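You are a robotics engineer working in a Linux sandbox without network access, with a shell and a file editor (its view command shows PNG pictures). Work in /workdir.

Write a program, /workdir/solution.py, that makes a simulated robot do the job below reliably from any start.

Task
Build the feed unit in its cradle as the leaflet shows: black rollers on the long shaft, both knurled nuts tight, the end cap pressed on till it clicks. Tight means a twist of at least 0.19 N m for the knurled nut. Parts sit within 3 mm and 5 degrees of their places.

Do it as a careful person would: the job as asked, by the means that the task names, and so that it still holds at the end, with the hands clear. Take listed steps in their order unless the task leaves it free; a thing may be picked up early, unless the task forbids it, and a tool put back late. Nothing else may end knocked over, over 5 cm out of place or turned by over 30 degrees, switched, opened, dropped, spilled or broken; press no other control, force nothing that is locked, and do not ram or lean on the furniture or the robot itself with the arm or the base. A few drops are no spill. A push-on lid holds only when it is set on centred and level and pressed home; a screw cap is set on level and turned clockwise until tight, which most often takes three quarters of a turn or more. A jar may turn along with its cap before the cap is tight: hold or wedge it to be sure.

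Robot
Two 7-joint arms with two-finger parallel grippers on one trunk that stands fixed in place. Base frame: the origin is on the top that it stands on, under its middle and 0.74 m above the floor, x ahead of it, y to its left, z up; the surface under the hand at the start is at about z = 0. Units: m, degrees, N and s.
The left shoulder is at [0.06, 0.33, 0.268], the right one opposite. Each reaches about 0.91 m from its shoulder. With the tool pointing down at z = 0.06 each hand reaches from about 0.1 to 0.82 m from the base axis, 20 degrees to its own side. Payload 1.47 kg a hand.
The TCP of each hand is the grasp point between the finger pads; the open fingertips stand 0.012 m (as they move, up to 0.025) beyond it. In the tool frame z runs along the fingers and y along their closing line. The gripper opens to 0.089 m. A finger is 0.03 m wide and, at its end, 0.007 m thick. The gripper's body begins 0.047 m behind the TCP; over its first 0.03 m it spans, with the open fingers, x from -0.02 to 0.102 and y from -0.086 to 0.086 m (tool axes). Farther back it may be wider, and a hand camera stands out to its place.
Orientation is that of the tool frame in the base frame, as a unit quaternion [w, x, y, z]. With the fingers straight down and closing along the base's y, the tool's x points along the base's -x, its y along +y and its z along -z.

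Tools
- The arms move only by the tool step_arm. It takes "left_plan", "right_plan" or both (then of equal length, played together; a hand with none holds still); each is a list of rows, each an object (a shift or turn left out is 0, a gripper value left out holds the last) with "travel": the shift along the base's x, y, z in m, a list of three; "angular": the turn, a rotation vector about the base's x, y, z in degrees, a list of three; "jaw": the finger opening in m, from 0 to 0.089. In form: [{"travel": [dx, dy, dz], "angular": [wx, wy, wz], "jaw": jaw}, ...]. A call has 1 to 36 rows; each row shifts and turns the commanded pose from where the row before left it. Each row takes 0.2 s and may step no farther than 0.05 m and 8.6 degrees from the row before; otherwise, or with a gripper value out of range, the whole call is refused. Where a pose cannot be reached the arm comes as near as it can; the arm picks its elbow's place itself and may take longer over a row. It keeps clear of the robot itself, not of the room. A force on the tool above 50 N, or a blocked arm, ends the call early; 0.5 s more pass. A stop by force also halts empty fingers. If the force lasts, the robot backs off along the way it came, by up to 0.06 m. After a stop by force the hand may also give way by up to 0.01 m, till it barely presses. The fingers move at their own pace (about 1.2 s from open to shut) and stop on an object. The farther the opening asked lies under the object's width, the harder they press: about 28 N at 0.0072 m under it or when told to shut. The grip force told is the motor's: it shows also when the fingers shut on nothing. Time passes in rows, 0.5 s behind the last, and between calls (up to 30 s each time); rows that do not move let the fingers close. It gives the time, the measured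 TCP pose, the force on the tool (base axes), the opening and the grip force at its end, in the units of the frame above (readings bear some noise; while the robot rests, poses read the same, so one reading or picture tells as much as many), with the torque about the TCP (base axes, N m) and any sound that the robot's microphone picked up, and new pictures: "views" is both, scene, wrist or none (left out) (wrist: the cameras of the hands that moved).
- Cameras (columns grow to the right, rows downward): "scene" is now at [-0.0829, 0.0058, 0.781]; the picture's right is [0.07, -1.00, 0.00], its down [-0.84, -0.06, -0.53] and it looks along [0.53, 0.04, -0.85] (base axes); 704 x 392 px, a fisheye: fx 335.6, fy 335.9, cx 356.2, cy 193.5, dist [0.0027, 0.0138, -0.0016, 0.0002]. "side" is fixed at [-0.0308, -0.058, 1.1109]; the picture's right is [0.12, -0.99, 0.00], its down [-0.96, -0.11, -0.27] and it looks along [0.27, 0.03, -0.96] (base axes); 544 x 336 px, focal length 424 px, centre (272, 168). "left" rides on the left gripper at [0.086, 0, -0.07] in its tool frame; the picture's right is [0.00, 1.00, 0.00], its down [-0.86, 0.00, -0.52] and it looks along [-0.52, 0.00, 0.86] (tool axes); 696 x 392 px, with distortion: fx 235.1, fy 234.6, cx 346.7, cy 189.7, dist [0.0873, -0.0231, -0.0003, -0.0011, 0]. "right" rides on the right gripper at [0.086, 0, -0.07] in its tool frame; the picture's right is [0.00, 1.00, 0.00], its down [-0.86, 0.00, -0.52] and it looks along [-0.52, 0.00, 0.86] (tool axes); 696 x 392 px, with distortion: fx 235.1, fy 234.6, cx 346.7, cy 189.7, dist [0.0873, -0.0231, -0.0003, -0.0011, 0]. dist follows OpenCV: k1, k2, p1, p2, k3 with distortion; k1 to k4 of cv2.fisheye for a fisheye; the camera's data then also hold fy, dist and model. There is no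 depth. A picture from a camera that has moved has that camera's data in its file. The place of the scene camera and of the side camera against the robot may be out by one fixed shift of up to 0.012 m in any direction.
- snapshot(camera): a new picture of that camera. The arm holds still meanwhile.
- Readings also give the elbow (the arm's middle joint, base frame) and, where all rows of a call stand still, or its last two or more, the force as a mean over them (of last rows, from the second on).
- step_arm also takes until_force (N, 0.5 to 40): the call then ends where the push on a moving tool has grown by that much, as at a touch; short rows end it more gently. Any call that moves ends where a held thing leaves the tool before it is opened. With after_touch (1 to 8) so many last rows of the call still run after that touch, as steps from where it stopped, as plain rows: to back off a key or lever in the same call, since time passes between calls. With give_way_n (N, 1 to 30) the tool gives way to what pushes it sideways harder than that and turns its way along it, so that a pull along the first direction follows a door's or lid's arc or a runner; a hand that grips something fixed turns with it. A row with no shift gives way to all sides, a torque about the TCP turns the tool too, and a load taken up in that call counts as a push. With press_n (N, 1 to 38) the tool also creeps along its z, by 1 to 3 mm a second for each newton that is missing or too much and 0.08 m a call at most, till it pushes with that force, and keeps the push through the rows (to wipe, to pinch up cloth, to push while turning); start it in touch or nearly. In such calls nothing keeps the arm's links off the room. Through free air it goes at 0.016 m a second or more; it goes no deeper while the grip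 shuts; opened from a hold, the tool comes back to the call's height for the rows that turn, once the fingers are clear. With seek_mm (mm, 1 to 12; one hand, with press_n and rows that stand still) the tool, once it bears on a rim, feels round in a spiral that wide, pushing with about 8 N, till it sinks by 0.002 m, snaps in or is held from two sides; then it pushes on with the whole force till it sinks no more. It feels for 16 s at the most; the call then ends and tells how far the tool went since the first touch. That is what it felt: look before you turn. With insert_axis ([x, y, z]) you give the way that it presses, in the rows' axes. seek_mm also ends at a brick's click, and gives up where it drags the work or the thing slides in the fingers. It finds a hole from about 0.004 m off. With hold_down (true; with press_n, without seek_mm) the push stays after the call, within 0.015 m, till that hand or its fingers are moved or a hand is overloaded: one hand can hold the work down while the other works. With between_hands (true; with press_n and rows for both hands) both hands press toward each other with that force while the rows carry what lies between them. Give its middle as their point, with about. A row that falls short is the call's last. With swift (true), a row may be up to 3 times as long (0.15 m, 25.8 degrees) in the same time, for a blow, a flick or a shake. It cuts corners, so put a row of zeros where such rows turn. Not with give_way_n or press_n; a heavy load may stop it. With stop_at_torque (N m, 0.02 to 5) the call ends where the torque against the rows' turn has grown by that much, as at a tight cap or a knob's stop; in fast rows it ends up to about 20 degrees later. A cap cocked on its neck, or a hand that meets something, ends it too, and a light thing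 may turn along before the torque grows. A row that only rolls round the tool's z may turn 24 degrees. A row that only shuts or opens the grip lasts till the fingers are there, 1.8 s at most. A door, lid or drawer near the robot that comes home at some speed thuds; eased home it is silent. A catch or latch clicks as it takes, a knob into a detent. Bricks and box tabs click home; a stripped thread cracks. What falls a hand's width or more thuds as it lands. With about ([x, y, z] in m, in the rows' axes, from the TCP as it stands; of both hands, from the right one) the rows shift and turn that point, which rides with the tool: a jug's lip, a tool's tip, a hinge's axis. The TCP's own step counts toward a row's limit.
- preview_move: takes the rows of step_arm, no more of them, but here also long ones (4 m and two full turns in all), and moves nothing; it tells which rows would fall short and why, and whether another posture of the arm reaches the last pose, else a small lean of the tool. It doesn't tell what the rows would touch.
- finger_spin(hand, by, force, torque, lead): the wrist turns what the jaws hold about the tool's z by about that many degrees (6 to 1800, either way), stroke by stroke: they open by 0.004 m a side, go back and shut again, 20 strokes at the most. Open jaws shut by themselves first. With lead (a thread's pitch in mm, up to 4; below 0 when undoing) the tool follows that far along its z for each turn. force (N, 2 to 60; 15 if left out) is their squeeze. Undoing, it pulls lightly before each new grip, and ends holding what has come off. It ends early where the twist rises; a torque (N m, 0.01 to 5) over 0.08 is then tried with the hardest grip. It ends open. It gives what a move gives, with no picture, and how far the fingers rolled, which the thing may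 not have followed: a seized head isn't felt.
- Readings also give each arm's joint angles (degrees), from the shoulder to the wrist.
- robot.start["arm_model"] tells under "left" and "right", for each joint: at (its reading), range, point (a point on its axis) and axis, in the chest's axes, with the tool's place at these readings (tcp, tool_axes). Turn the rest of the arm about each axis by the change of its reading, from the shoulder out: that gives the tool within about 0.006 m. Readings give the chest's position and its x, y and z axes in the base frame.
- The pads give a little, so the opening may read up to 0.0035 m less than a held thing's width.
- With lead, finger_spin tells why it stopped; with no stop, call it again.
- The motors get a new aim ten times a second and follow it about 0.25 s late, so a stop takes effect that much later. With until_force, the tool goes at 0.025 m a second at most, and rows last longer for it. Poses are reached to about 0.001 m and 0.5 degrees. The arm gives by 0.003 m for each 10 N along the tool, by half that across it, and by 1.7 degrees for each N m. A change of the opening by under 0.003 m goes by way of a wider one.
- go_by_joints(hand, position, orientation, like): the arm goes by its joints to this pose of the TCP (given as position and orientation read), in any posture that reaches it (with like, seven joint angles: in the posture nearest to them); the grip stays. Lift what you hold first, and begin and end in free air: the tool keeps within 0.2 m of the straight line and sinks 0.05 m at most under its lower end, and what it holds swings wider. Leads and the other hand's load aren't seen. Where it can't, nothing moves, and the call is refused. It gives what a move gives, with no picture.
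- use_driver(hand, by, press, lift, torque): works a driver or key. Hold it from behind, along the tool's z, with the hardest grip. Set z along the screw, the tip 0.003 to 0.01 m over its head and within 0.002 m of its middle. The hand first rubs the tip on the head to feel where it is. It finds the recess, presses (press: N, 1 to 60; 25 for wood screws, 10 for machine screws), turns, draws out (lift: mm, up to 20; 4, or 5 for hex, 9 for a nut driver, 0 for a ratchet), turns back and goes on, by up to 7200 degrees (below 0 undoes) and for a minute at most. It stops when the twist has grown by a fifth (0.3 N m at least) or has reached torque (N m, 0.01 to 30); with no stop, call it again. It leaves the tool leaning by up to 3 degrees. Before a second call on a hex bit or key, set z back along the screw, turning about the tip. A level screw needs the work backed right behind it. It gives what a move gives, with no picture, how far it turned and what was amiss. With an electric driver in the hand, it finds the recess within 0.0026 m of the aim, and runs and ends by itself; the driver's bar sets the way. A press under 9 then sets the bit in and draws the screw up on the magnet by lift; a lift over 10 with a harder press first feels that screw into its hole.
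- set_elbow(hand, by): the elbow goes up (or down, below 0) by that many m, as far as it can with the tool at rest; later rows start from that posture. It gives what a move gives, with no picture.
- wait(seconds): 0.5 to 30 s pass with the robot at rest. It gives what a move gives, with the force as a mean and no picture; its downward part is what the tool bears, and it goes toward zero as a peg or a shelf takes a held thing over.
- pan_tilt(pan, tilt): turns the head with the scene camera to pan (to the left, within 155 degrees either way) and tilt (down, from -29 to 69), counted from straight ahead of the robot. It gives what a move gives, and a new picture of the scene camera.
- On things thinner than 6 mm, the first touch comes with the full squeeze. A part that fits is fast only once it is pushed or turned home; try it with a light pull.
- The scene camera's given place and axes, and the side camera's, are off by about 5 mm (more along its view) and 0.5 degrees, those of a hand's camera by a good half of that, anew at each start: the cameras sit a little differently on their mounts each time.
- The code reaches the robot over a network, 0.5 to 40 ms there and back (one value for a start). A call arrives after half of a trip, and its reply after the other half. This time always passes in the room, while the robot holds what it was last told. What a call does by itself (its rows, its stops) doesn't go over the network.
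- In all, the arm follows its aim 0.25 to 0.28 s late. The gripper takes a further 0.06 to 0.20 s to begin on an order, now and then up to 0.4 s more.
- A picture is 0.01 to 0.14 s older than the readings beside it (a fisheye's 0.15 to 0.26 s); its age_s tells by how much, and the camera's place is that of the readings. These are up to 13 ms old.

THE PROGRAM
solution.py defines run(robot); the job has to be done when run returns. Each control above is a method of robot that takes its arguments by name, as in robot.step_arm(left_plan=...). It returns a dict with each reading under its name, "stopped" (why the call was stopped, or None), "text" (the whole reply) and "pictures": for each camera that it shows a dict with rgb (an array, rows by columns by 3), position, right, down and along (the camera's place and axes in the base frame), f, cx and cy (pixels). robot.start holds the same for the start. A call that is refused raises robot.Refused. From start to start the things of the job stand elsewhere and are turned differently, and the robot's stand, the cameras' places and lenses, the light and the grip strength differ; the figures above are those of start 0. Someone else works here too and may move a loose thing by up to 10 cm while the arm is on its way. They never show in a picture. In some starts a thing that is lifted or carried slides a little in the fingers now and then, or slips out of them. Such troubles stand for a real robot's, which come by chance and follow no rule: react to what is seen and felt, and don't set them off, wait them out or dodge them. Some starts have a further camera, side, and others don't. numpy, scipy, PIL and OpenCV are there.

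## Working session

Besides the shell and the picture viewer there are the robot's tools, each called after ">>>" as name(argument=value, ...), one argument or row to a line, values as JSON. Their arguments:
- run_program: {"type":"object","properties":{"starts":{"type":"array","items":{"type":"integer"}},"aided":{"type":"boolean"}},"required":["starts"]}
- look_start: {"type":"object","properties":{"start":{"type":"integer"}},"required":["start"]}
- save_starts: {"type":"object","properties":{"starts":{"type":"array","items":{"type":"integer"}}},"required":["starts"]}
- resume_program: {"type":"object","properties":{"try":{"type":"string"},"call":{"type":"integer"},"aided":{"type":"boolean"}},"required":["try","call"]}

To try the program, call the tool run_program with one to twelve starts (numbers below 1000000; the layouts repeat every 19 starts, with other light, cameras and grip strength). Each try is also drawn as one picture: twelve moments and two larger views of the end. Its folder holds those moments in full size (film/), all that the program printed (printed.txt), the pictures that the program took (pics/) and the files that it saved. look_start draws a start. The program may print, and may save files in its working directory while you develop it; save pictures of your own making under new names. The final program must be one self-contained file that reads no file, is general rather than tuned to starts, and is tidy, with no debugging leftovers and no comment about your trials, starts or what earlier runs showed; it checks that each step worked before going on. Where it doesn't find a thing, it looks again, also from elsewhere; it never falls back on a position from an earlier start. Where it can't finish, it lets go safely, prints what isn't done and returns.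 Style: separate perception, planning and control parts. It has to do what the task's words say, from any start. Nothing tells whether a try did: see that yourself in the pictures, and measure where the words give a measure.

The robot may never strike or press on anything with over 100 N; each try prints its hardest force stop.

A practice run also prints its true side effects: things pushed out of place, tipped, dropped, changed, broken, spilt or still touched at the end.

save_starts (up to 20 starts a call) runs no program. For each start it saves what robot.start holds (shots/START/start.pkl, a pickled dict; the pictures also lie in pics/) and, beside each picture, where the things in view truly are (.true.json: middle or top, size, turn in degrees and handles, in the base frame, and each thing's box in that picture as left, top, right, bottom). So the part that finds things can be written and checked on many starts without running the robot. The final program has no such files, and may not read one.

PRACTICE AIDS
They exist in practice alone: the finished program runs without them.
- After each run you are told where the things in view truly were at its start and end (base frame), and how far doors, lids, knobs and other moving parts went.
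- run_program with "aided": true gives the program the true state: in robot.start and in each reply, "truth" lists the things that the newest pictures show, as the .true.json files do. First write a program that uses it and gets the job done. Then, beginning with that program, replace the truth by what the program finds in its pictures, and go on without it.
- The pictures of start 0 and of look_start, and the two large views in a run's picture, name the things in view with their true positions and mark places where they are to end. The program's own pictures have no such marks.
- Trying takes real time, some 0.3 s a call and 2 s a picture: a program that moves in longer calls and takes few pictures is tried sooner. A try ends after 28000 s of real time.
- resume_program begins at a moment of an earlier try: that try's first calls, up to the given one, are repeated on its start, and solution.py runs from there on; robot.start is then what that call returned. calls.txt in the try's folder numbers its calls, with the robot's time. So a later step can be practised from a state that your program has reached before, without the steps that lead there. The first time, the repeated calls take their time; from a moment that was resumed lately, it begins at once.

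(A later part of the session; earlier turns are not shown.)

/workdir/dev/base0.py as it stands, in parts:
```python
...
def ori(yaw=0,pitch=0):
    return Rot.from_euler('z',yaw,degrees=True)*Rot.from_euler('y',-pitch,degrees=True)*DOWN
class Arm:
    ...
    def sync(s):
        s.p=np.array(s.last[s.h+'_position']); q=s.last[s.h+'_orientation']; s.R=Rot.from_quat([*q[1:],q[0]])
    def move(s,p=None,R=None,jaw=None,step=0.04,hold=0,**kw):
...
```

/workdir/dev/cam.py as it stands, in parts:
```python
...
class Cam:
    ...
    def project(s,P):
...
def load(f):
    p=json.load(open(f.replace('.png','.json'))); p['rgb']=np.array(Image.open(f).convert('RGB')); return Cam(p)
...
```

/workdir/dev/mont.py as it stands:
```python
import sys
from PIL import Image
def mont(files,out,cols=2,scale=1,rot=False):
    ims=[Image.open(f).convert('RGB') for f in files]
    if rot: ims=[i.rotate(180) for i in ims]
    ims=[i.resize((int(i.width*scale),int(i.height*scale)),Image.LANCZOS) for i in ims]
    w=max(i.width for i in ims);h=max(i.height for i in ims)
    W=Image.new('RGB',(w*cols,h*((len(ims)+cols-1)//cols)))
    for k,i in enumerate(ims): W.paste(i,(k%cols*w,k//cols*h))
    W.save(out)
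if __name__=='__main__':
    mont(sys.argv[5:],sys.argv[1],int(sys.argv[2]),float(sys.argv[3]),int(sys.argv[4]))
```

View /tmp/a.png

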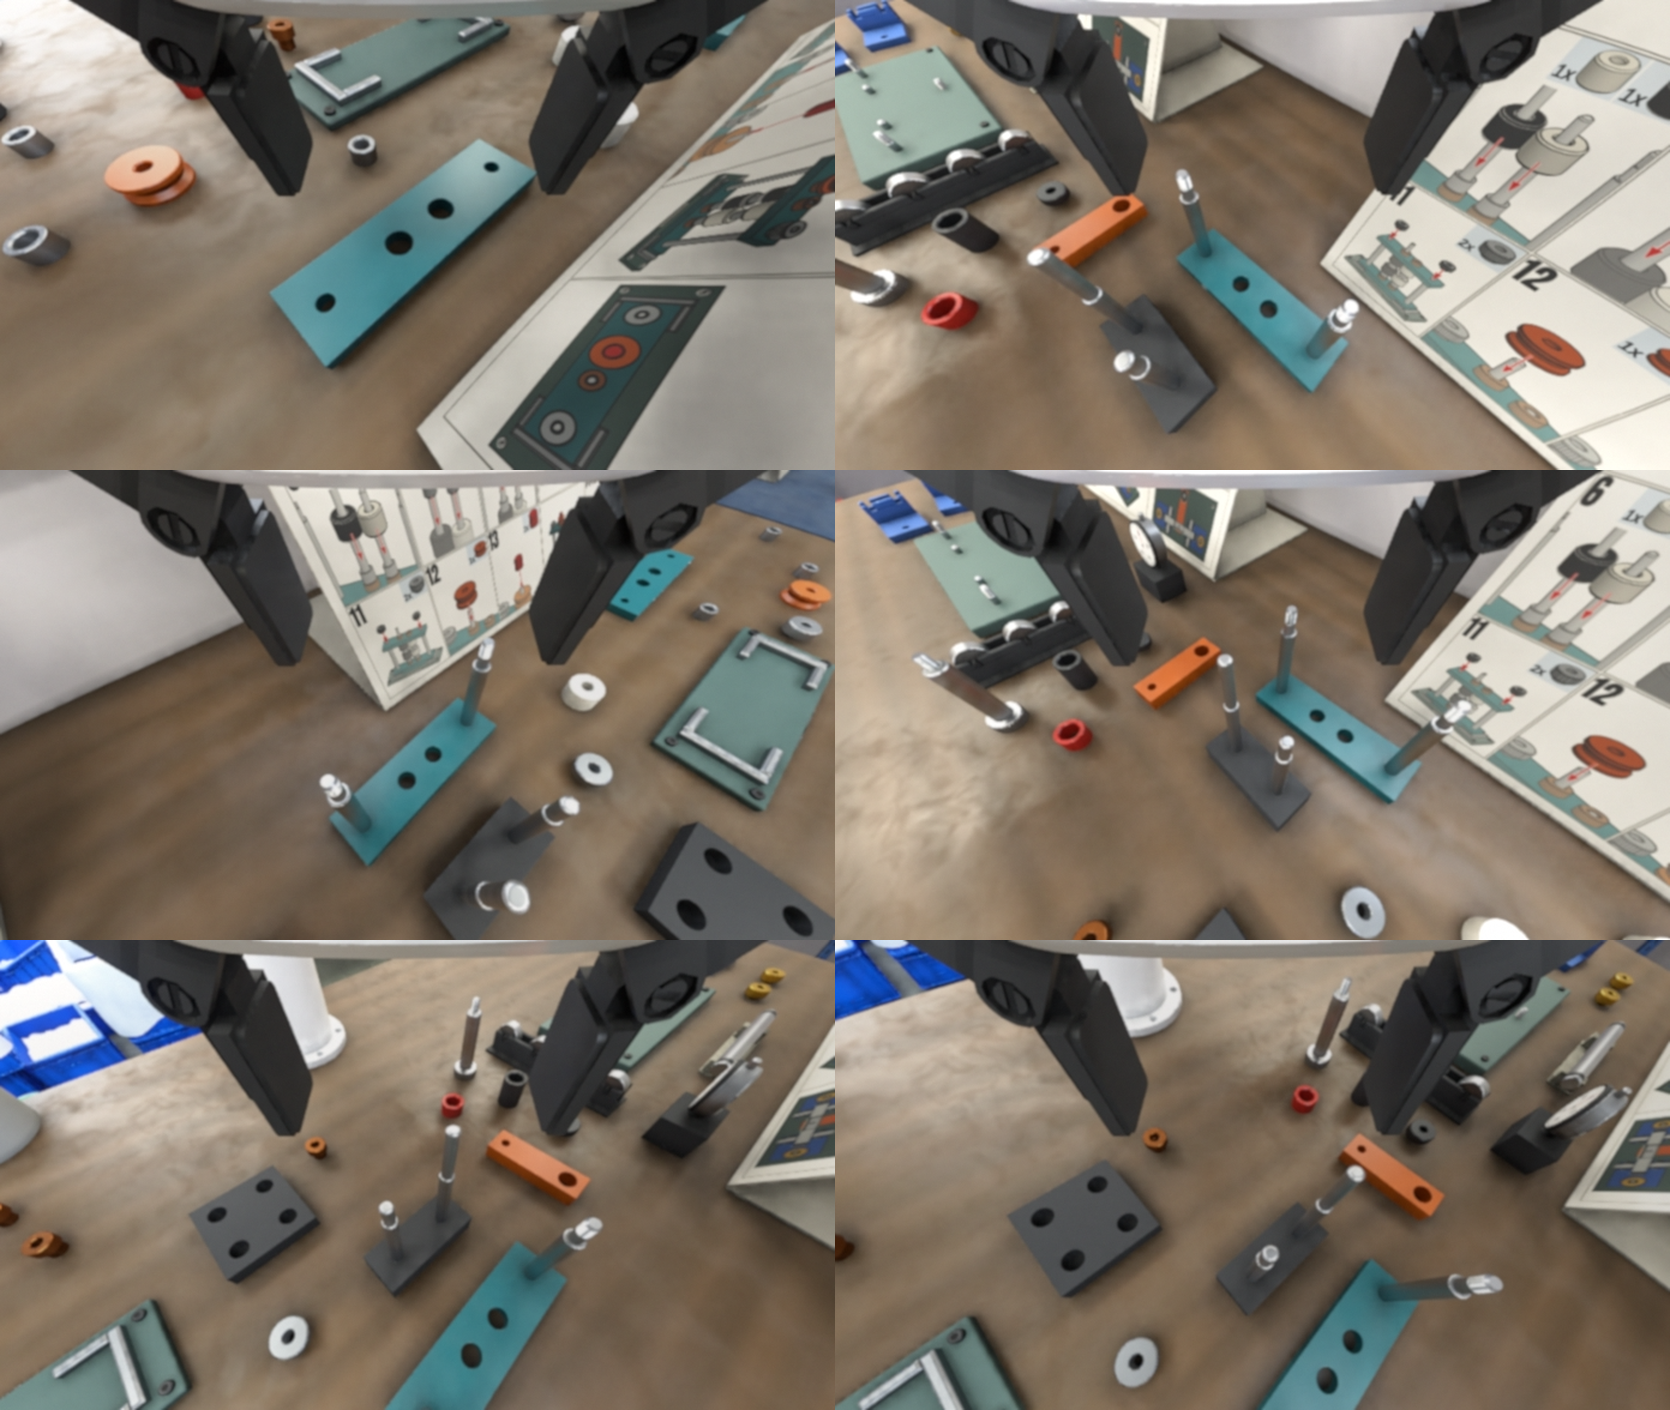

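View /tmp/b.png

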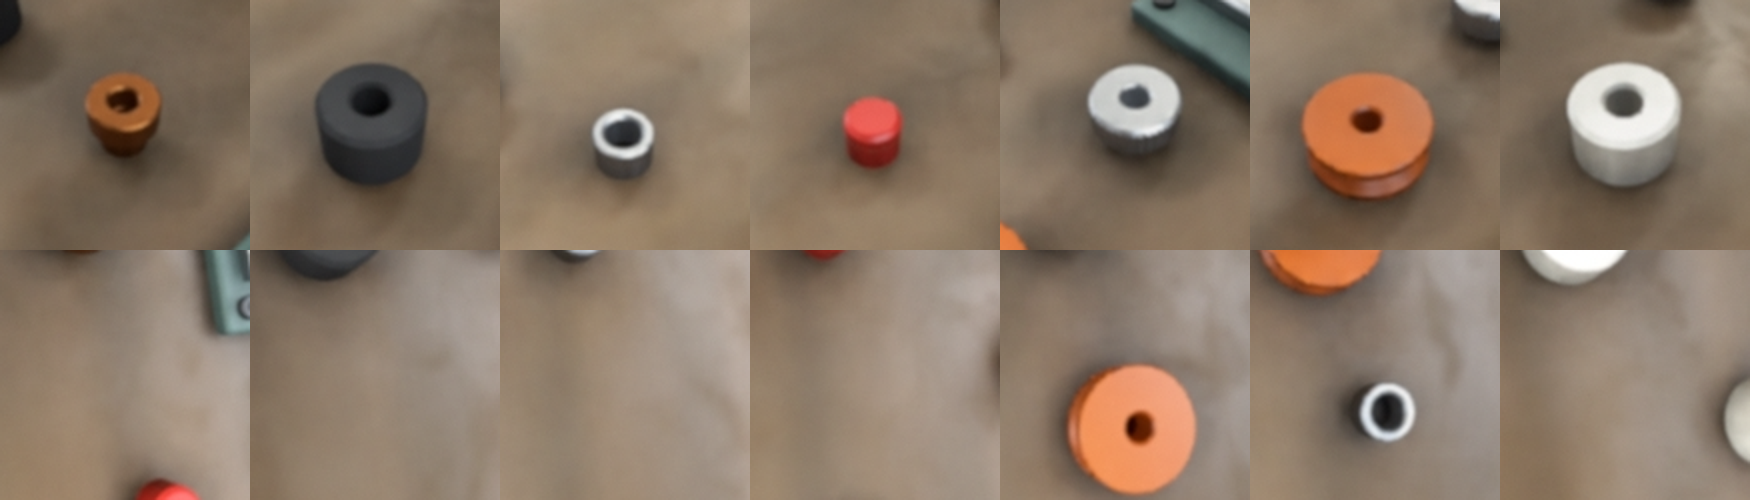

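```bash
cd /workdir; cat dev/base0.py > solution.py; cat >> solution.py <<'E'
def run(robot):
    L=Arm(robot,'left'); R=Arm(robot,'right'); log=[]
    def snap(tag,cam='right'):
        w=robot.wait(seconds=0.5)
        r=robot.snapshot(camera=cam); log.append((tag,{k:v for k,v in w.items() if k not in('text','truth')},r['pictures'][cam]))
    R.move([0.4,-0.4,0.3],ori(60,0))
    R.move([0.36,-0.16,0.33],ori(90,59))
    L.move([0.36,0.04,0.24],ori(0)); snap('g0')
    L.move(jaw=0.02,hold=6); snap('g0c'); snap('own','left')
    L.move(R=ori(90)); snap('g90c')
    L.move(jaw=0.089,hold=6); snap('g90')
    L.move(jaw=0.04,hold=6); snap('g90h')
    L.move(R=ori(180)); L.move(R=ori(270)); snap('g270h')
    L.move(R=ori(180))
    R.move([0.36,-0.2,0.33],ori(90,59))
    for name,p,zt in (('bush',[0.189,0.032],0.012),('spacer',[0.396,-0.123],0.006),('nut',[0.325,-0.165],0.007),('cap',[0.255,-0.175],0.007),('pulley',[0.335,-0.225],0.007),('shaft',[0.392,0.274],0.10)):
        R.move([0.36,-0.36,0.4],ori(90,59))
        L.move([*p,0.2],ori(90),jaw=0.05)
        L.move([*p,zt+0.024+0.03],hold=2); snap(name+' pre','left')
        L.move([*p,zt+0.024],step=0.01)
        print(L.move(jaw=0.0)['text'][:300]); 
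        L.move([*p,0.27],step=0.02); snap(name+' own','left')
        L.move([0.36,0.0,0.33],ori(180))
        R.move([0.36,-0.02,0.30],ori(90,90),jaw=0.089) if False else None
        R.move([0.36,-0.06,0.34-(0.05 if name=='shaft' else 0)],ori(90,70)); snap(name)
        R.move([0.36,-0.36,0.4],ori(90,59))
        L.move([*p,0.27],ori(90)); L.move([*p,zt+0.06]); L.move([*p,zt+0.025],step=0.01,until_force=5)
        L.move(jaw=0.05); L.move([*p,0.2])
    pickle.dump(log,open('log.pkl','wb'))
E
```

```text
(no output)
```

>>> run_program(
  starts=[0],
  aided=true,
)

```text
start 0: the program ran to its end; ended at 220 s after 145 calls; force stops 0; side effects: none; picture: runs/004_start0/film.png
truly, at the start (base frame, m): lower frame middle [0.474, 0.236, 0.054], turned -87.0 degrees; top plate middle [0.466, -0.138, 0.005], turned -88.0 degrees; flanged bush middle [0.247, 0.241, 0.009], turned 103.0 degrees; flanged bush middle [0.129, 0.006, 0.009], turned -19.0 degrees; flanged bush middle [0.189, 0.032, 0.009], turned 157.0 degrees; flanged bush middle [0.238, -0.087, 0.009], turned 41.0 degrees; long drive shaft middle [0.392, 0.274, 0.068], turned -90.0 degrees; short idler shaft middle [0.392, 0.226, 0.056], turned -90.0 degrees; spacer sleeve middle [0.252, -0.271, 0.006], turned -40.0 degrees; rubber roller middle [0.167, -0.089, 0.01], turned -126.0 degrees; spacer sleeve middle [0.396, -0.123, 0.006], turned -153.0 degrees; rubber roller middle [0.189, -0.293, 0.01], turned -40.0 degrees; spacer sleeve middle [0.345, -0.281, 0.006], turned -91.0 degrees; nylon roller middle [0.426, 0.073, 0.01], turned -117.0 degrees; spacer sleeve middle [0.401, -0.345, 0.006], turned -88.0 degrees; nylon roller middle [0.487, 0.005, 0.01], turned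 -79.0 degrees
truly, at the end (base frame, m): lower frame middle [0.474, 0.236, 0.054], turned -87.0 degrees; top plate middle [0.466, -0.138, 0.005], turned -88.0 degrees; flanged bush middle [0.247, 0.241, 0.009], turned 103.0 degrees; flanged bush middle [0.129, 0.006, 0.009], turned -19.0 degrees; flanged bush middle [0.189, 0.033, 0.009], turned 159.0 degrees; flanged bush middle [0.238, -0.087, 0.009], turned 41.0 degrees; long drive shaft middle [0.392, 0.274, 0.068], turned -90.0 degrees; short idler shaft middle [0.392, 0.226, 0.056], turned -90.0 degrees; spacer sleeve middle [0.252, -0.271, 0.006], turned -40.0 degrees; rubber roller middle [0.167, -0.089, 0.01], turned -126.0 degrees; spacer sleeve middle [0.397, -0.122, 0.006], turned -153.0 degrees; rubber roller middle [0.189, -0.293, 0.01], turned -40.0 degrees; spacer sleeve middle [0.345, -0.281, 0.006], turned -91.0 degrees; nylon roller middle [0.426, 0.073, 0.01], turned -117.0 degrees; spacer sleeve middle [0.401, -0.345, 0.006], turned -88.0 degrees; nylon roller middle [0.487, 0.005, 0.01], turned -79.0 degrees
5  0.032] err [ 0.9 -0.7 -0.3] None [48.7, 44.4, 19.0, 88.7, -17.7, 49.8, -15.8] [-0.3, -0.6, -0.9] 0.0356 188.0
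left to [ 0.335 -0.225  0.032] err [ 1.3 -0.8 -0.5] None [48.5, 44.6, 19.2, 88.4, -17.5, 50.0, -16.1] [-0.1, -0.2, 0.2] 0.0497 189.1
left to [ 0.335 -0.225  0.2  ] err [-0.2  0.6  1.4] None [47.1, 32.5, 22.8, 79.1, -12.7, 70.9, -19.1] [-0.3, 0.4, -0.1] 0.0497 190.6
right to [ 0.36 -0.36  0.4 ] err [-0.3 -0.3 -2.2] None [-39.5, -15.4, -2.5, 118.3, 44.6, 116.3, 54.3] [0.0, 0.6, -0.4] 0.0888 191.3
left to [0.392 0.274 0.2  ] err [-1.  -1.3 -0.5] None [13.6, -24.5, -3.6, 145.4, -1.6, 59.0, -78.8] [0.4, 0.2, -0.1] 0.0497 194.5
left to [0.392 0.274 0.154] err [ 0.2 -1.8 -0.2] None [13.7, -20.0, -3.7, 150.0, -1.7, 50.1, -78.7] [-0.6, -0.5, -0.6] 0.0497 195.8
left to [0.392 0.274 0.124] err [ 0.2 -0.9 -0.1] None [13.7, -16.4, -4.0, 152.4, -1.7, 44.0, -79.0] [0.4, -0.4, 0.1] 0.0497 197.9
left to [0.392 0.274 0.124] err [ 0.2 -0.9 -0.2] None [13.7, -16.4, -4.0, 152.5, -1.7, 44.0, -79.0] [0.3, 0.5, -0.1] 0.0081 199.7
clock: 199.7
left_position: [0.3922, 0.2731, 0.1238]
left_orientation: [0.0, 0.707, -0.707, -0.001]
left_wrist_force: [0.3, 0.5, -0.1]
left_mean force: [-0.09, -0.09, -0.15]
left_moment: [0.01, -0.01, -0.02]
left_gripper_width: 0.0081
left_gripper_force: 27.7
left_joint angles: [13.7, -16.4, -4.0, 1
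left to [0.392 0.274 0.27 ] err [ 1.2 -1.1  0.3] None [13.9, -27.2, -3.5, 135.7, -1.7, 71.6, -78.6] [-1.1, 0.7, -0.5] 0.0081 201.8
left to [0.36 0.   0.33] err [ 0.7  0.1 -0.1] None [10.9, -8.0, 34.0, 107.4, 4.6, 79.1, 43.6] [0.3, 1.5, -0.6] 0.0081 205.7
right to [ 0.36 -0.06  0.29] err [0.7 0.2 1.3] None [-21.8, -29.8, 29.0, 151.6, 87.0, 83.5, 56.3] [0.2, -0.7, -1.2] 0.0888 208.6
right to [ 0.36 -0.36  0.4 ] err [-0.3  0.1  1.2] None [-38.7, -15.7, -3.2, 118.1, 44.8, 116.3, 54.5] [0.1, 0.3, 0.3] 0.0888 211.9
left to [0.392 0.274 0.27 ] err [-0.1  0.8 -0.7] None [14.2, -27.6, -4.0, 136.1, -1.9, 71.5, -78.6] [1.2, 0.8, -0.7] 0.0081 214.8
left to [0.392 0.274 0.16 ] err [ 0.8 -1.2  1.8] None [14.4, -20.8, -4.5, 149.1, -2.1, 51.7, -78.3] [-0.2, 0.6, -0.9] 0.0081 215.9
left to [0.392 0.274 0.125] err [ 1.3 -1.  -0.1] None [14.4, -16.1, -4.8, 151.9, -1.9, 44.5, -78.6] [-0.6, -0.2, -1.2] 0.0081 217.9
left to [0.392 0.274 0.125] err [ 1.8 -0.9  0.3] None [14.4, -16.3, -4.8, 152.1, -2.0, 44.1, -78.8] [0.8, 0.1, 0.2] 0.0504 219.2
left to [0.392 0.274 0.2  ] err [ 1.8 -0.4  0.3] None [14.4, -24.2, -4.5, 145.1, -2.2, 58.8, -78.6] [0.3, 0.2, 0.5] 0.0504 220.1
```

```bash
cd /workdir; grep -v None runs/004_start0/printed.txt | grep -E "^(left|right) to|width" | cut -c1-250; python3 - <<'E'
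import pickle,numpy as np
from PIL import Image
log=pickle.load(open('/workdir/runs/004_start0/log.pkl','rb'))
print([(i,l[0]) for i,l in enumerate(log)])
for i,l in enumerate(log): Image.fromarray(l[2]['rgb']).save(f'/tmp/l{i}.png')
W=Image.new('RGB',(1800,600))
for k in range(6):
    im=Image.open(f'/tmp/l{8+3*k}.png').rotate(180)
    W.paste(im.crop((349-60,90,349+60,210)).resize((300,300),Image.LANCZOS),(k*300,0))
    im=Image.open(f'/tmp/l{9+3*k}.png').rotate(180)
    W.paste(im.crop((349-75,100,349+75,250)).resize((300,300),Image.LANCZOS),(k*300,300))
W.save('/tmp/b.png')
E
python3 dev/mont.py /tmp/a.png 2 1.1 1 /tmp/l{0,1,3,4,5,6}.png
```

```text
left_gripper_width: 0.0197
left_gripper_width: 0.0167
left_gripper_width: 0.0253
left_gripper_width: 0.016
left_gripper_width: 0.0356
left_gripper_width: 0.0081
[(0, 'g0'), (1, 'g0c'), (2, 'own'), (3, 'g90c'), (4, 'g90'), (5, 'g90h'), (6, 'g270h'), (7, 'bush pre'), (8, 'bush own'), (9, 'bush'), (10, 'spacer pre'), (11, 'spacer own'), (12, 'spacer'), (13, 'nut pre'), (14, 'nut own'), (15, 'nut'), (16, 'cap pre'), (17, 'cap own'), (18, 'cap'), (19, 'pulley pre'), (20, 'pulley own'), (21, 'pulley'), (22, 'shaft pre'), (23, 'shaft own'), (24, 'shaft')]
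```

View /tmp/a.png

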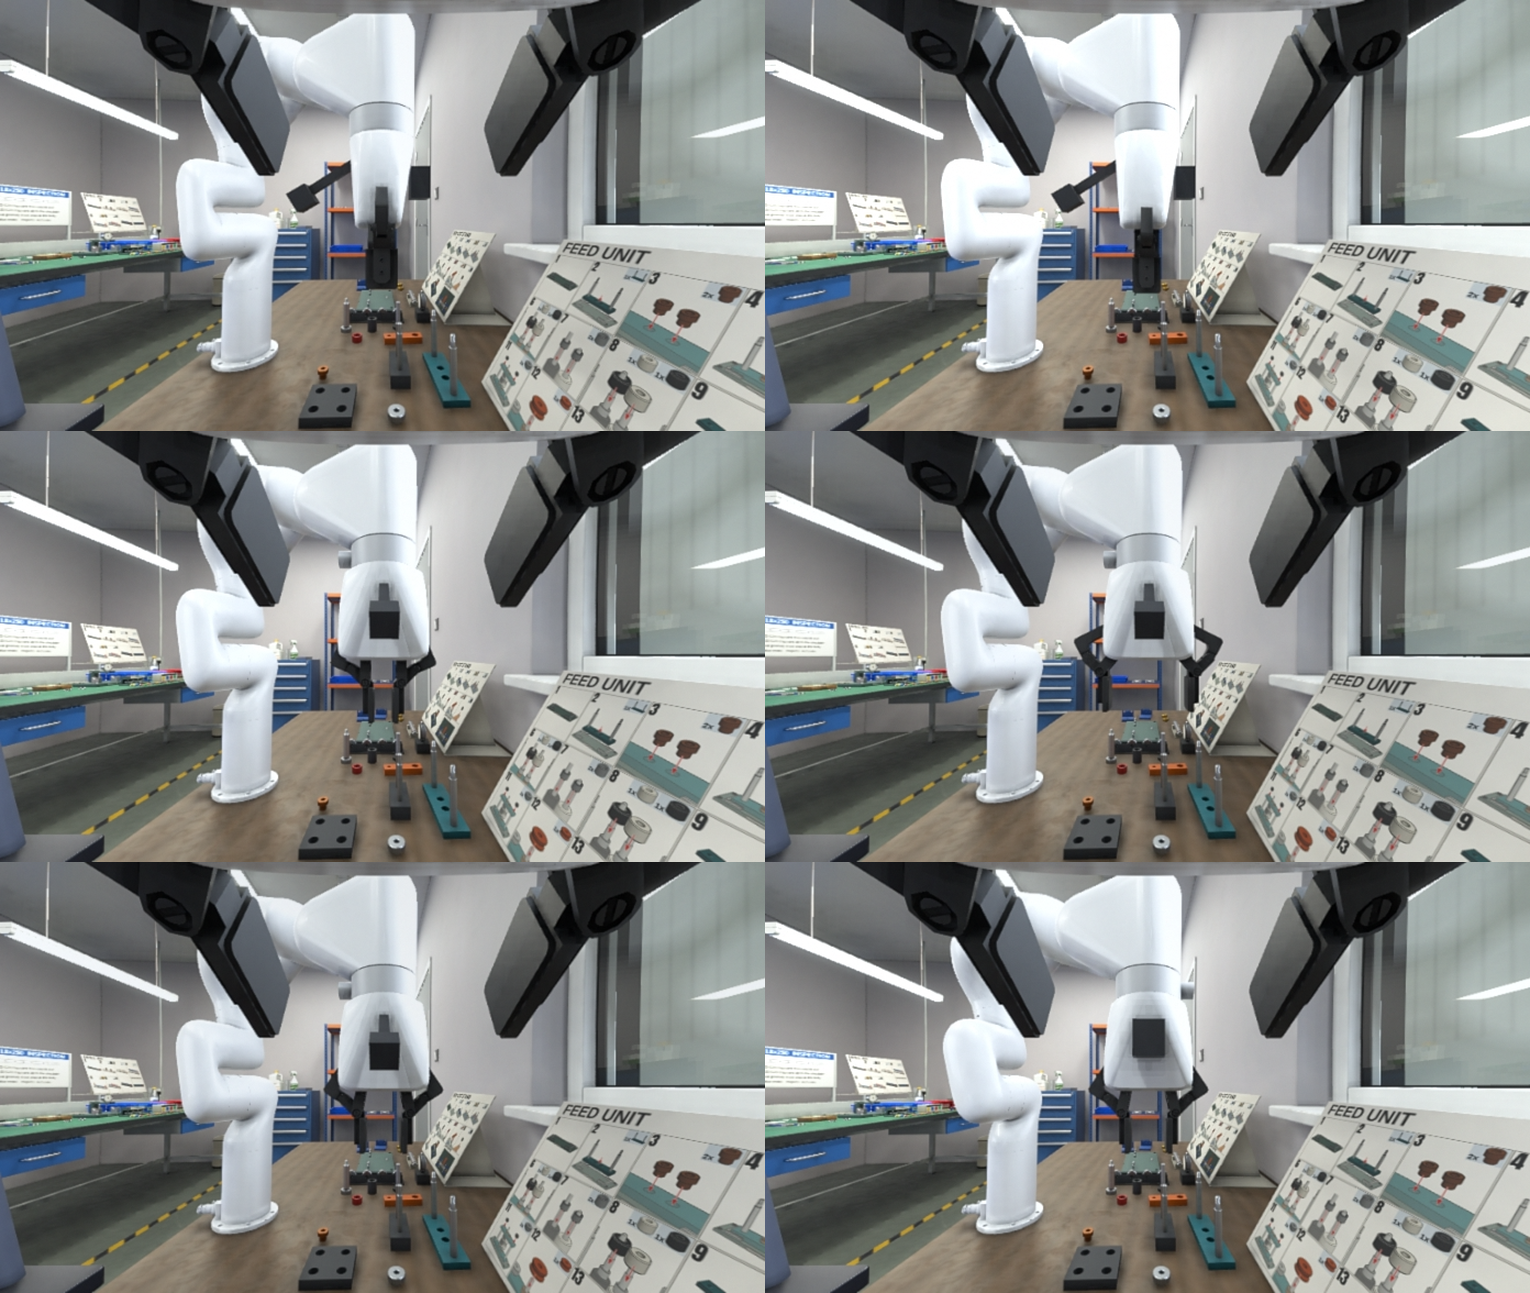

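View /tmp/b.png

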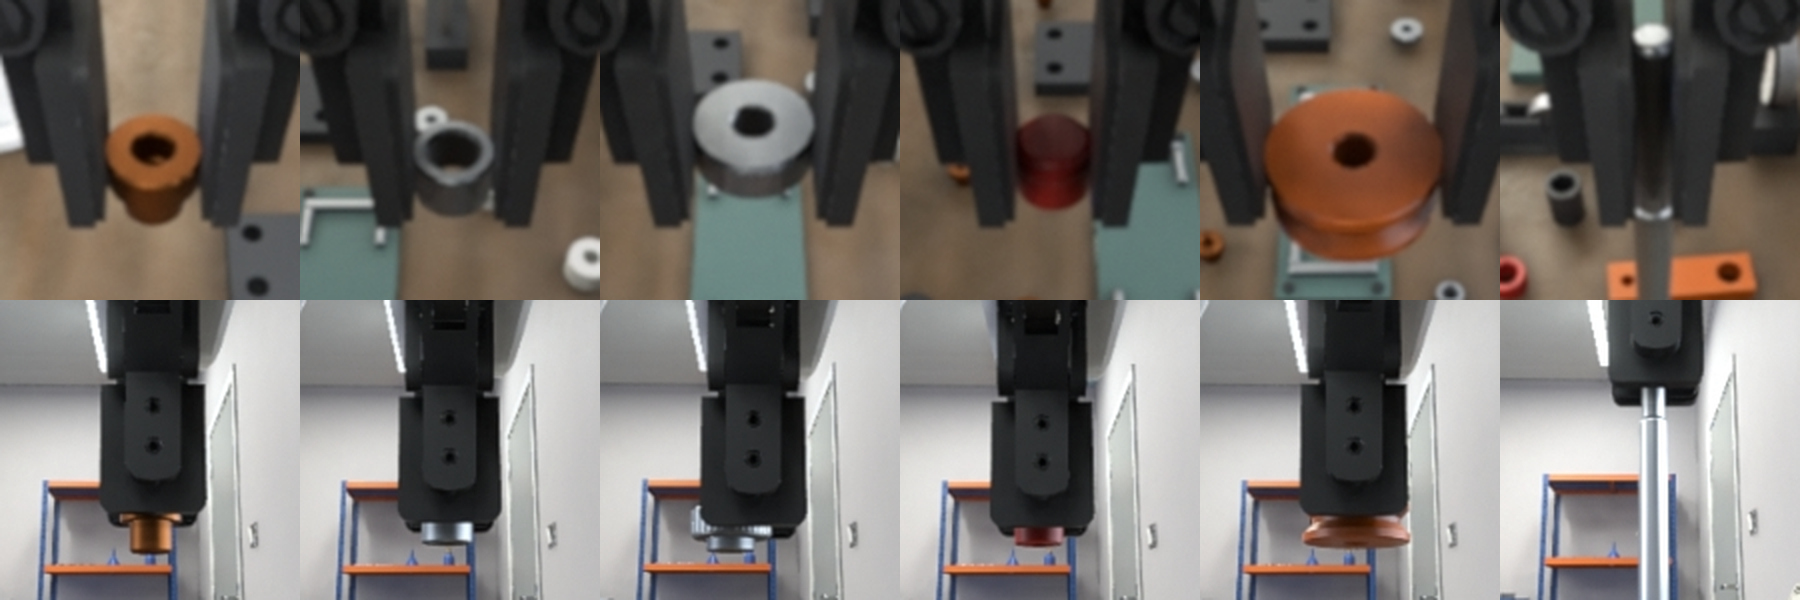

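```bash
cd /workdir/dev; cat > g.py <<'E'
from cam import *
from scipy.spatial.transform import Rotation as Rot
log=pickle.load(open('/workdir/runs/004_start0/log.pkl','rb'))
def pose(w,h):
    q=w[h+'_orientation']; return np.array(w[h+'_position']),Rot.from_quat([*q[1:],q[0]]).as_matrix()
def rect(i,ax,xr,zr,res,grid,off=0):
    c=Cam(log[i][2]); p,R=pose(log[i][1],'left')
    xs=np.arange(*xr,res); zs=np.arange(*zr,res); X,Z=np.meshgrid(xs,zs)
    P=p+X[...,None]*R[:,ax]/1000+Z[...,None]*R[:,2]/1000+off*R[:,1-ax]/1000
    uv=c.project(P).astype(np.float32); im=cv2.remap(c.rgb,uv[...,0],uv[...,1],cv2.INTER_CUBIC)
    for x in range(int(np.ceil(xr[0]/grid))*grid,xr[1],grid):
        k=int((x-xr[0])/res); im[::3,k]=(255,0,0); cv2.putText(im,str(x),(k+1,10),0,0.33,(255,0,255))
    for z in range(int(np.ceil(zr[0]/grid))*grid,zr[1],grid):
        k=int((z-zr[0])/res); im[k,::3]=(255,0,0); cv2.putText(im,str(z),(0,k-1),0,0.33,(255,0,255))
    return im
a=np.hstack([rect(1,0,(-70,120),(-200,40),0.35,20),rect(5,1,(-100,100),(-200,40),0.35,20),rect(4,1,(-100,100),(-200,40),0.35,20)])
Image.fromarray(a).save('/tmp/a.png')
for i in (2,7,8,10,11,13,22):
    c=Cam(log[i][2]); p,R=pose(log[i][1],'left'); print(np.round(R.T@(c.pos-p)*1000,2),np.round(Rot.from_matrix(R.T@c.R).as_rotvec(degrees=True),3), log[i][2]['along'])
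E
python3 g.py
```

```text
[ 86.1  -0.4 -69.6] [-24.401 -24.438  87.476] [ 5.176e-01  1.000e-04 -8.557e-01]
[ 86.2    0.24 -69.9 ] [-24.323 -24.312  87.598] [-0.0016  0.5155 -0.8569]
[ 86.2    0.24 -69.6 ] [-24.248 -24.475  87.564] [-0.0016  0.5164 -0.8564]
[ 86.1    0.   -69.82] [-24.231 -24.314  87.54 ] [ 0.0018  0.5159 -0.8566]
[ 86.1   -0.2  -70.12] [-24.252 -24.321  87.534] [ 0.0016  0.5162 -0.8565]
[ 86.4   -0.16 -69.5 ] [-24.329 -24.441  87.573] [-3.000e-04  5.168e-01 -8.561e-01]
[ 86.5  -0.2 -69.4] [-24.391 -24.368  87.512] [-6.000e-04  5.168e-01 -8.562e-01]
```

View /tmp/a.png

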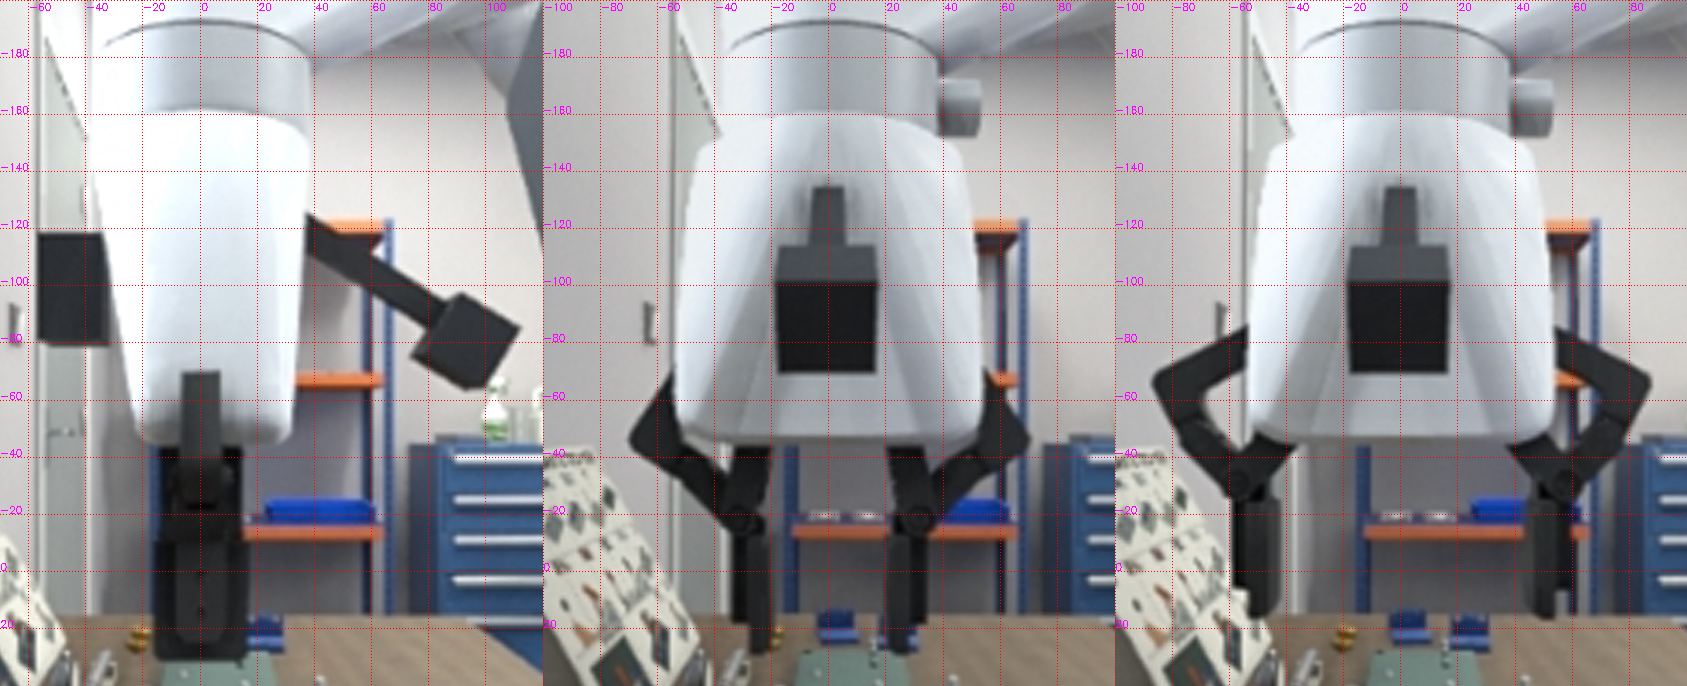

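```bash
cd /workdir/dev; cat > ba.py <<'E'
from cam import *
from scipy.spatial.transform import Rotation as Rot
from scipy.optimize import least_squares
from scipy.ndimage import map_coordinates
np.set_printoptions(precision=2,suppress=True,linewidth=150)
log=pickle.load(open('/workdir/runs/003_start0/log.pkl','rb'))
log+=[l for l in pickle.load(open('/workdir/runs/004_start0/log.pkl','rb')) if 'pre' in l[0]]
def pose(w,h):
    q=w[h+'_orientation']; return np.array(w[h+'_position']),Rot.from_quat([*q[1:],q[0]]).as_matrix()
def corr(p,m):
    c=Cam(p); c.pos=c.pos+c.R@m[:3]; c.R=c.R@Rot.from_rotvec(m[3:6]).as_matrix(); return c
def edges(c,P,T,reach):
    uv=c.project(P); t=c.project(P+T*1e-4)-uv; t/=np.linalg.norm(t,axis=1)[:,None]; n=np.c_[t[:,1],-t[:,0]]
    s=np.arange(-reach-1,reach+1.01,0.25); q=(uv[:,None]+s[None,:,None]*n[:,None]).astype(np.float32)
    v=cv2.remap(c.rgb.astype(np.float32),q[...,0],q[...,1],cv2.INTER_CUBIC)
    g=np.linalg.norm(v[:,8:]-v[:,:-8],axis=2); s=s[4:-4]
    k=np.argmax(g,1); return uv+n*s[k][:,None],n,g.max(1)
a=np.linspace(0,2*np.pi,48,endpoint=False); C=np.c_[np.cos(a),np.sin(a),0*a]; T=np.c_[-np.sin(a),np.cos(a),0*a]
def circ(c,p,r,search=0.005):
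    # coarse search, dark disc
    g=np.arange(-search,search+1e-6,0.0005); G=np.stack([*np.meshgrid(g,g),np.zeros((len(g),len(g)))],-1).reshape(-1,3)
    gray=c.rgb.astype(np.float32).mean(2)
    def S(rr):
        uv=c.project(p+G[:,None]+rr*C).astype(np.float32); return cv2.remap(gray,uv[...,0],uv[...,1],cv2.INTER_LINEAR)
    sc=np.tanh((S(r*1.25)-S(r*.75))/30).mean(1); k=sc.argmax(); x=np.r_[(p+G[k])[:2],r]
    for reach in (2,1.5,1.5):
        q,n,w=edges(c,np.r_[x[:2],p[2]]+x[2]*C,T,reach)
        o=least_squares(lambda x:((c.project(np.r_[x[:2],p[2]]+x[2]*C)-q)*n).sum(1),x,loss='cauchy',f_scale=0.3,x_scale=1e-3); x=o.x
    return x,sc[k],np.median(abs(o.fun))
def holes(c,yaw,ds): return [np.array([c[0]+d*np.cos(np.radians(yaw)),c[1]+d*np.sin(np.radians(yaw)),0.01]) for d in ds]
pts=[(p,r) for p,r in zip(holes([0.466,-0.138],-88,[-.058,-.016,.016,.058]),(.0045,.007,.007,.0045))]
pts+=[(p,.007) for p in holes([0.474,0.236],-87,[-.016,.016])]
pts+=[(np.array(p),r) for p,r in (([.426,.073,.02],.0055),([.487,.005,.02],.0055),([.167,-.089,.02],.0055),([.189,-.293,.02],.0055),([.252,-.271,.012],.0055),([.345,-.281,.012],.0055),([.401,-.345,.012],.0055))]
if __name__=='__main__':
  m=np.zeros(6); X=np.array([p for p,r in pts])
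  for it in range(2):
    obs=[]
    for i,l in enumerate(log):
        if i in (3,4): continue
        c=corr(l[2],m)
        for j,(p,r) in enumerate(pts):
            p=X[j]; q=(p-c.pos)@c.R
            if q[2]<0.05 or np.linalg.norm(q)>0.3 or np.hypot(*q[:2])>1.3*q[2]: continue
            uv=c.project(p)
            if not(15<uv[0]<680 and 15<uv[1]<377) or (uv[1]>215 and abs(uv[0]-347)>80): continue
            x,sc,res=circ(c,p,r,0.005 if it==0 else .002)
            if sc>0.5 and res<0.3: obs.append((i,j,c.project(np.r_[x[:2],p[2]]),x[2],np.linalg.norm(q)))
    def f(x):
        cs={i:corr(log[i][2],x[:6]) for i in set(o[0] for o in obs)}; Y=x[6:].reshape(-1,3)
        return np.concatenate([cs[i].project(Y[j])-uv for i,j,uv,r,d in obs]+[(Y[:,2]-np.array([p[2] for p,r in pts]))*1000,(Y-X).ravel()])
    o=least_squares(f,np.r_[m,X.ravel()],loss='cauchy',f_scale=0.3,x_scale=1e-3); m=o.x[:6]; X=o.x[6:].reshape(-1,3)
    print(len(obs),m[:3]*1000,np.degrees(m[3:]),np.median(abs(o.fun[:2*len(obs)])))
  for j in range(len(X)): print(X[j]*1000,pts[j][0]*1000,np.array([ob[3] for ob in obs if ob[1]==j])*2000)
  for i in sorted(set(ob[0] for ob in obs)): print(i,np.array([o.fun[2*k:2*k+2] for k,ob in enumerate(obs) if ob[0]==i]).mean(0),end='; ')
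  np.save('m0.npy',m)
E
python3 ba.py
```

```text
58 [0.22 2.77 0.9 ] [0.15 0.27 0.28] 0.1123696558934455
57 [0.26 3.01 0.94] [0.22 0.26 0.3 ] 0.11347282543729165
[464.34 -77.87   9.97] [463.98 -80.04  10.  ] [7.83 8.15 7.83]
[ 465.7  -122.37   10.05] [ 465.44 -122.01   10.  ] [14.03 14.04 13.66 14.14]
[ 466.6  -153.27   10.05] [ 466.56 -153.99   10.  ] [14.04 14.34 14.38]
[ 467.98 -197.66   10.1 ] [ 468.02 -195.96   10.  ] [8.42 8.67 8.07 8.72 8.56]
[473.09 251.66  10.96] [473.16 251.98  10.  ] [13.5  13.79 13.94 13.64 13.9  14.17 13.96]
[474.89 220.6   11.1 ] [474.84 220.02  10.  ] [13.53 14.06 13.79 13.73 14.01 14.32 14.23]
[425.6   72.65  19.37] [426.  73.  20.] [ 9.81  9.94 10.24 10.28]
[487.4    4.9   19.12] [487.   5.  20.] [ 9.61  9.98 10.11  9.47]
[167.22 -89.02  19.54] [167. -89.  20.] [10.17 10.15 10.22 10.17]
[ 189.33 -292.85   19.47] [ 189. -293.   20.] [10.32 10.17]
[ 252.45 -270.43   11.77] [ 252. -271.   12.] [11.03 10.81 10.31 10.39 10.14 11.19]
[ 345.5  -281.09   11.86] [ 345. -281.   12.] [10.02 11.84 10.42 10.31 10.42 11.16]
[ 400.68 -344.45   11.95] [ 401. -345.   12.] [ 9.73 10.41]
1 [0.18 0.1 ]; 2 [-0.53 -0.01]; 5 [-0.01 -0.1 ]; 6 [0.02 0.08]; 7 [-0.16 -0.14]; 8 [-0.2  -0.06]; 9 [ 0.04 -0.05]; 10 [0.12 0.03]; 11 [0.24 0.15]; 12 [ 0.04 -0.23]; 14 [ 0.07 -0.06]; 15 [-0.05  0.48]; 16 [ 0.15 -0.21]; 17 [-0.14 -0.15]; 18 [0.2  0.13]; 19 [0.13 0.08]; 20 [-0.09 -0.41]; 21 [-0.05  0.03]; 22 [-0.06 -0.19]; 23 [-0.09  0.33]; 24 [-0.07  0.07]; 25 [0.14 0.15]; 26 [-0.12 -0.39]; 27 [-0.    0.03]; 29 [0.06 0.01]; 30 [-0.34  0.19]; 32 [-0.05  0.09]; 33 [0.02 0.19]; 
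```

```bash
cd /workdir; cat dev/base0.py > solution.py; cat >> solution.py <<'E'
def run(robot):
    L=Arm(robot,'left'); R=Arm(robot,'right'); log=[]
    def snap(tag,cam='left'):
        w=robot.wait(seconds=0.5)
        r=robot.snapshot(camera=cam); log.append((tag,{k:v for k,v in w.items() if k not in('text','truth')},r['pictures'][cam]))
    for yaw in (0,90,180,270):
        L.move([0.322,-0.03,0.07],ori(yaw)); snap('cradle')
    L.move([0.322,-0.03,0.2],ori(135)); L.move([0.38,0.05,0.2],ori(70,50))
    L.move([0.385,0.20,0.17],ori(70,59)); snap('shaft side')
    L.move([0.44,0.16,0.165],ori(70,59)); snap('post side')
    L.move([0.38,0.1,0.2],ori(70,50))
    L.move([0.392,0.25,0.2],ori(90,0))
    def touch(p,z0,z1,tag,jaw=0.0):
        L.move([*p,0.2],jaw=jaw,hold=4); L.move([*p,z0+0.025]); 
        r=L.move([*p,z1+0.025],step=0.001,until_force=3); w=robot.wait(seconds=1)
        print('TOUCH',tag,w['left_position'],w['left_mean force']); L.sync(); L.move([*p,0.2])
    touch([0.392,0.274],0.138,0.125,'long')
    touch([0.322,-0.03],0.012,0.0,'cradle')
    touch([0.322,0.047],0.022,0.0,'rail')
    touch([0.2,0.12],0.006,-0.01,'table0')
    for j in (0.02,0.035,0.05,0.07): touch([0.2,0.12],0.004,-0.015,'table%g'%j,j)
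    for name,p,zt in (('short',[0.392,0.226],0.085),('bush',[0.189,0.032],0.0145),('nut',[0.325,-0.16],0.0095),('cap',[0.255,-0.175],0.009),('roller',[0.426,0.073],0.012),('spacer',[0.396,-0.123],0.008),('pulley',[0.335,-0.225],0.009)):
        R.move([0.36,-0.36,0.4],ori(90,59))
        L.move([*p,0.2],ori(90),jaw=0.05)
        L.move([*p,zt+0.024+0.03],hold=2)
        L.move([*p,zt+0.024],step=0.01)
        L.move(jaw=0.0)
        L.move([*p,0.27],step=0.02)
        L.move([0.36,0.0,0.33+(0.06 if name=='short' else 0)],ori(90,-25 if name!='short' else 0))
        if name=='short':
            R.move([0.36,-0.06,0.35],ori(90,59)); snap(name,'right')
            R.move([0.36,-0.03,0.35],ori(90,75)); snap(name,'right')
        else:
            L.move(R=ori(270,35)) if False else None
            R.move([0.36,-0.08,0.30],ori(90,90)); snap(name,'right')
        R.move([0.36,-0.36,0.4],ori(90,59))
        L.move([*p,0.27],ori(90)); L.move([*p,zt+0.07]); L.move([*p,zt+0.025],step=0.01,until_force=5)
        L.move(jaw=0.05); L.move([*p,0.2])
        break
    pickle.dump(log,open('log.pkl','wb'))
E
```

```text
(no output)
```

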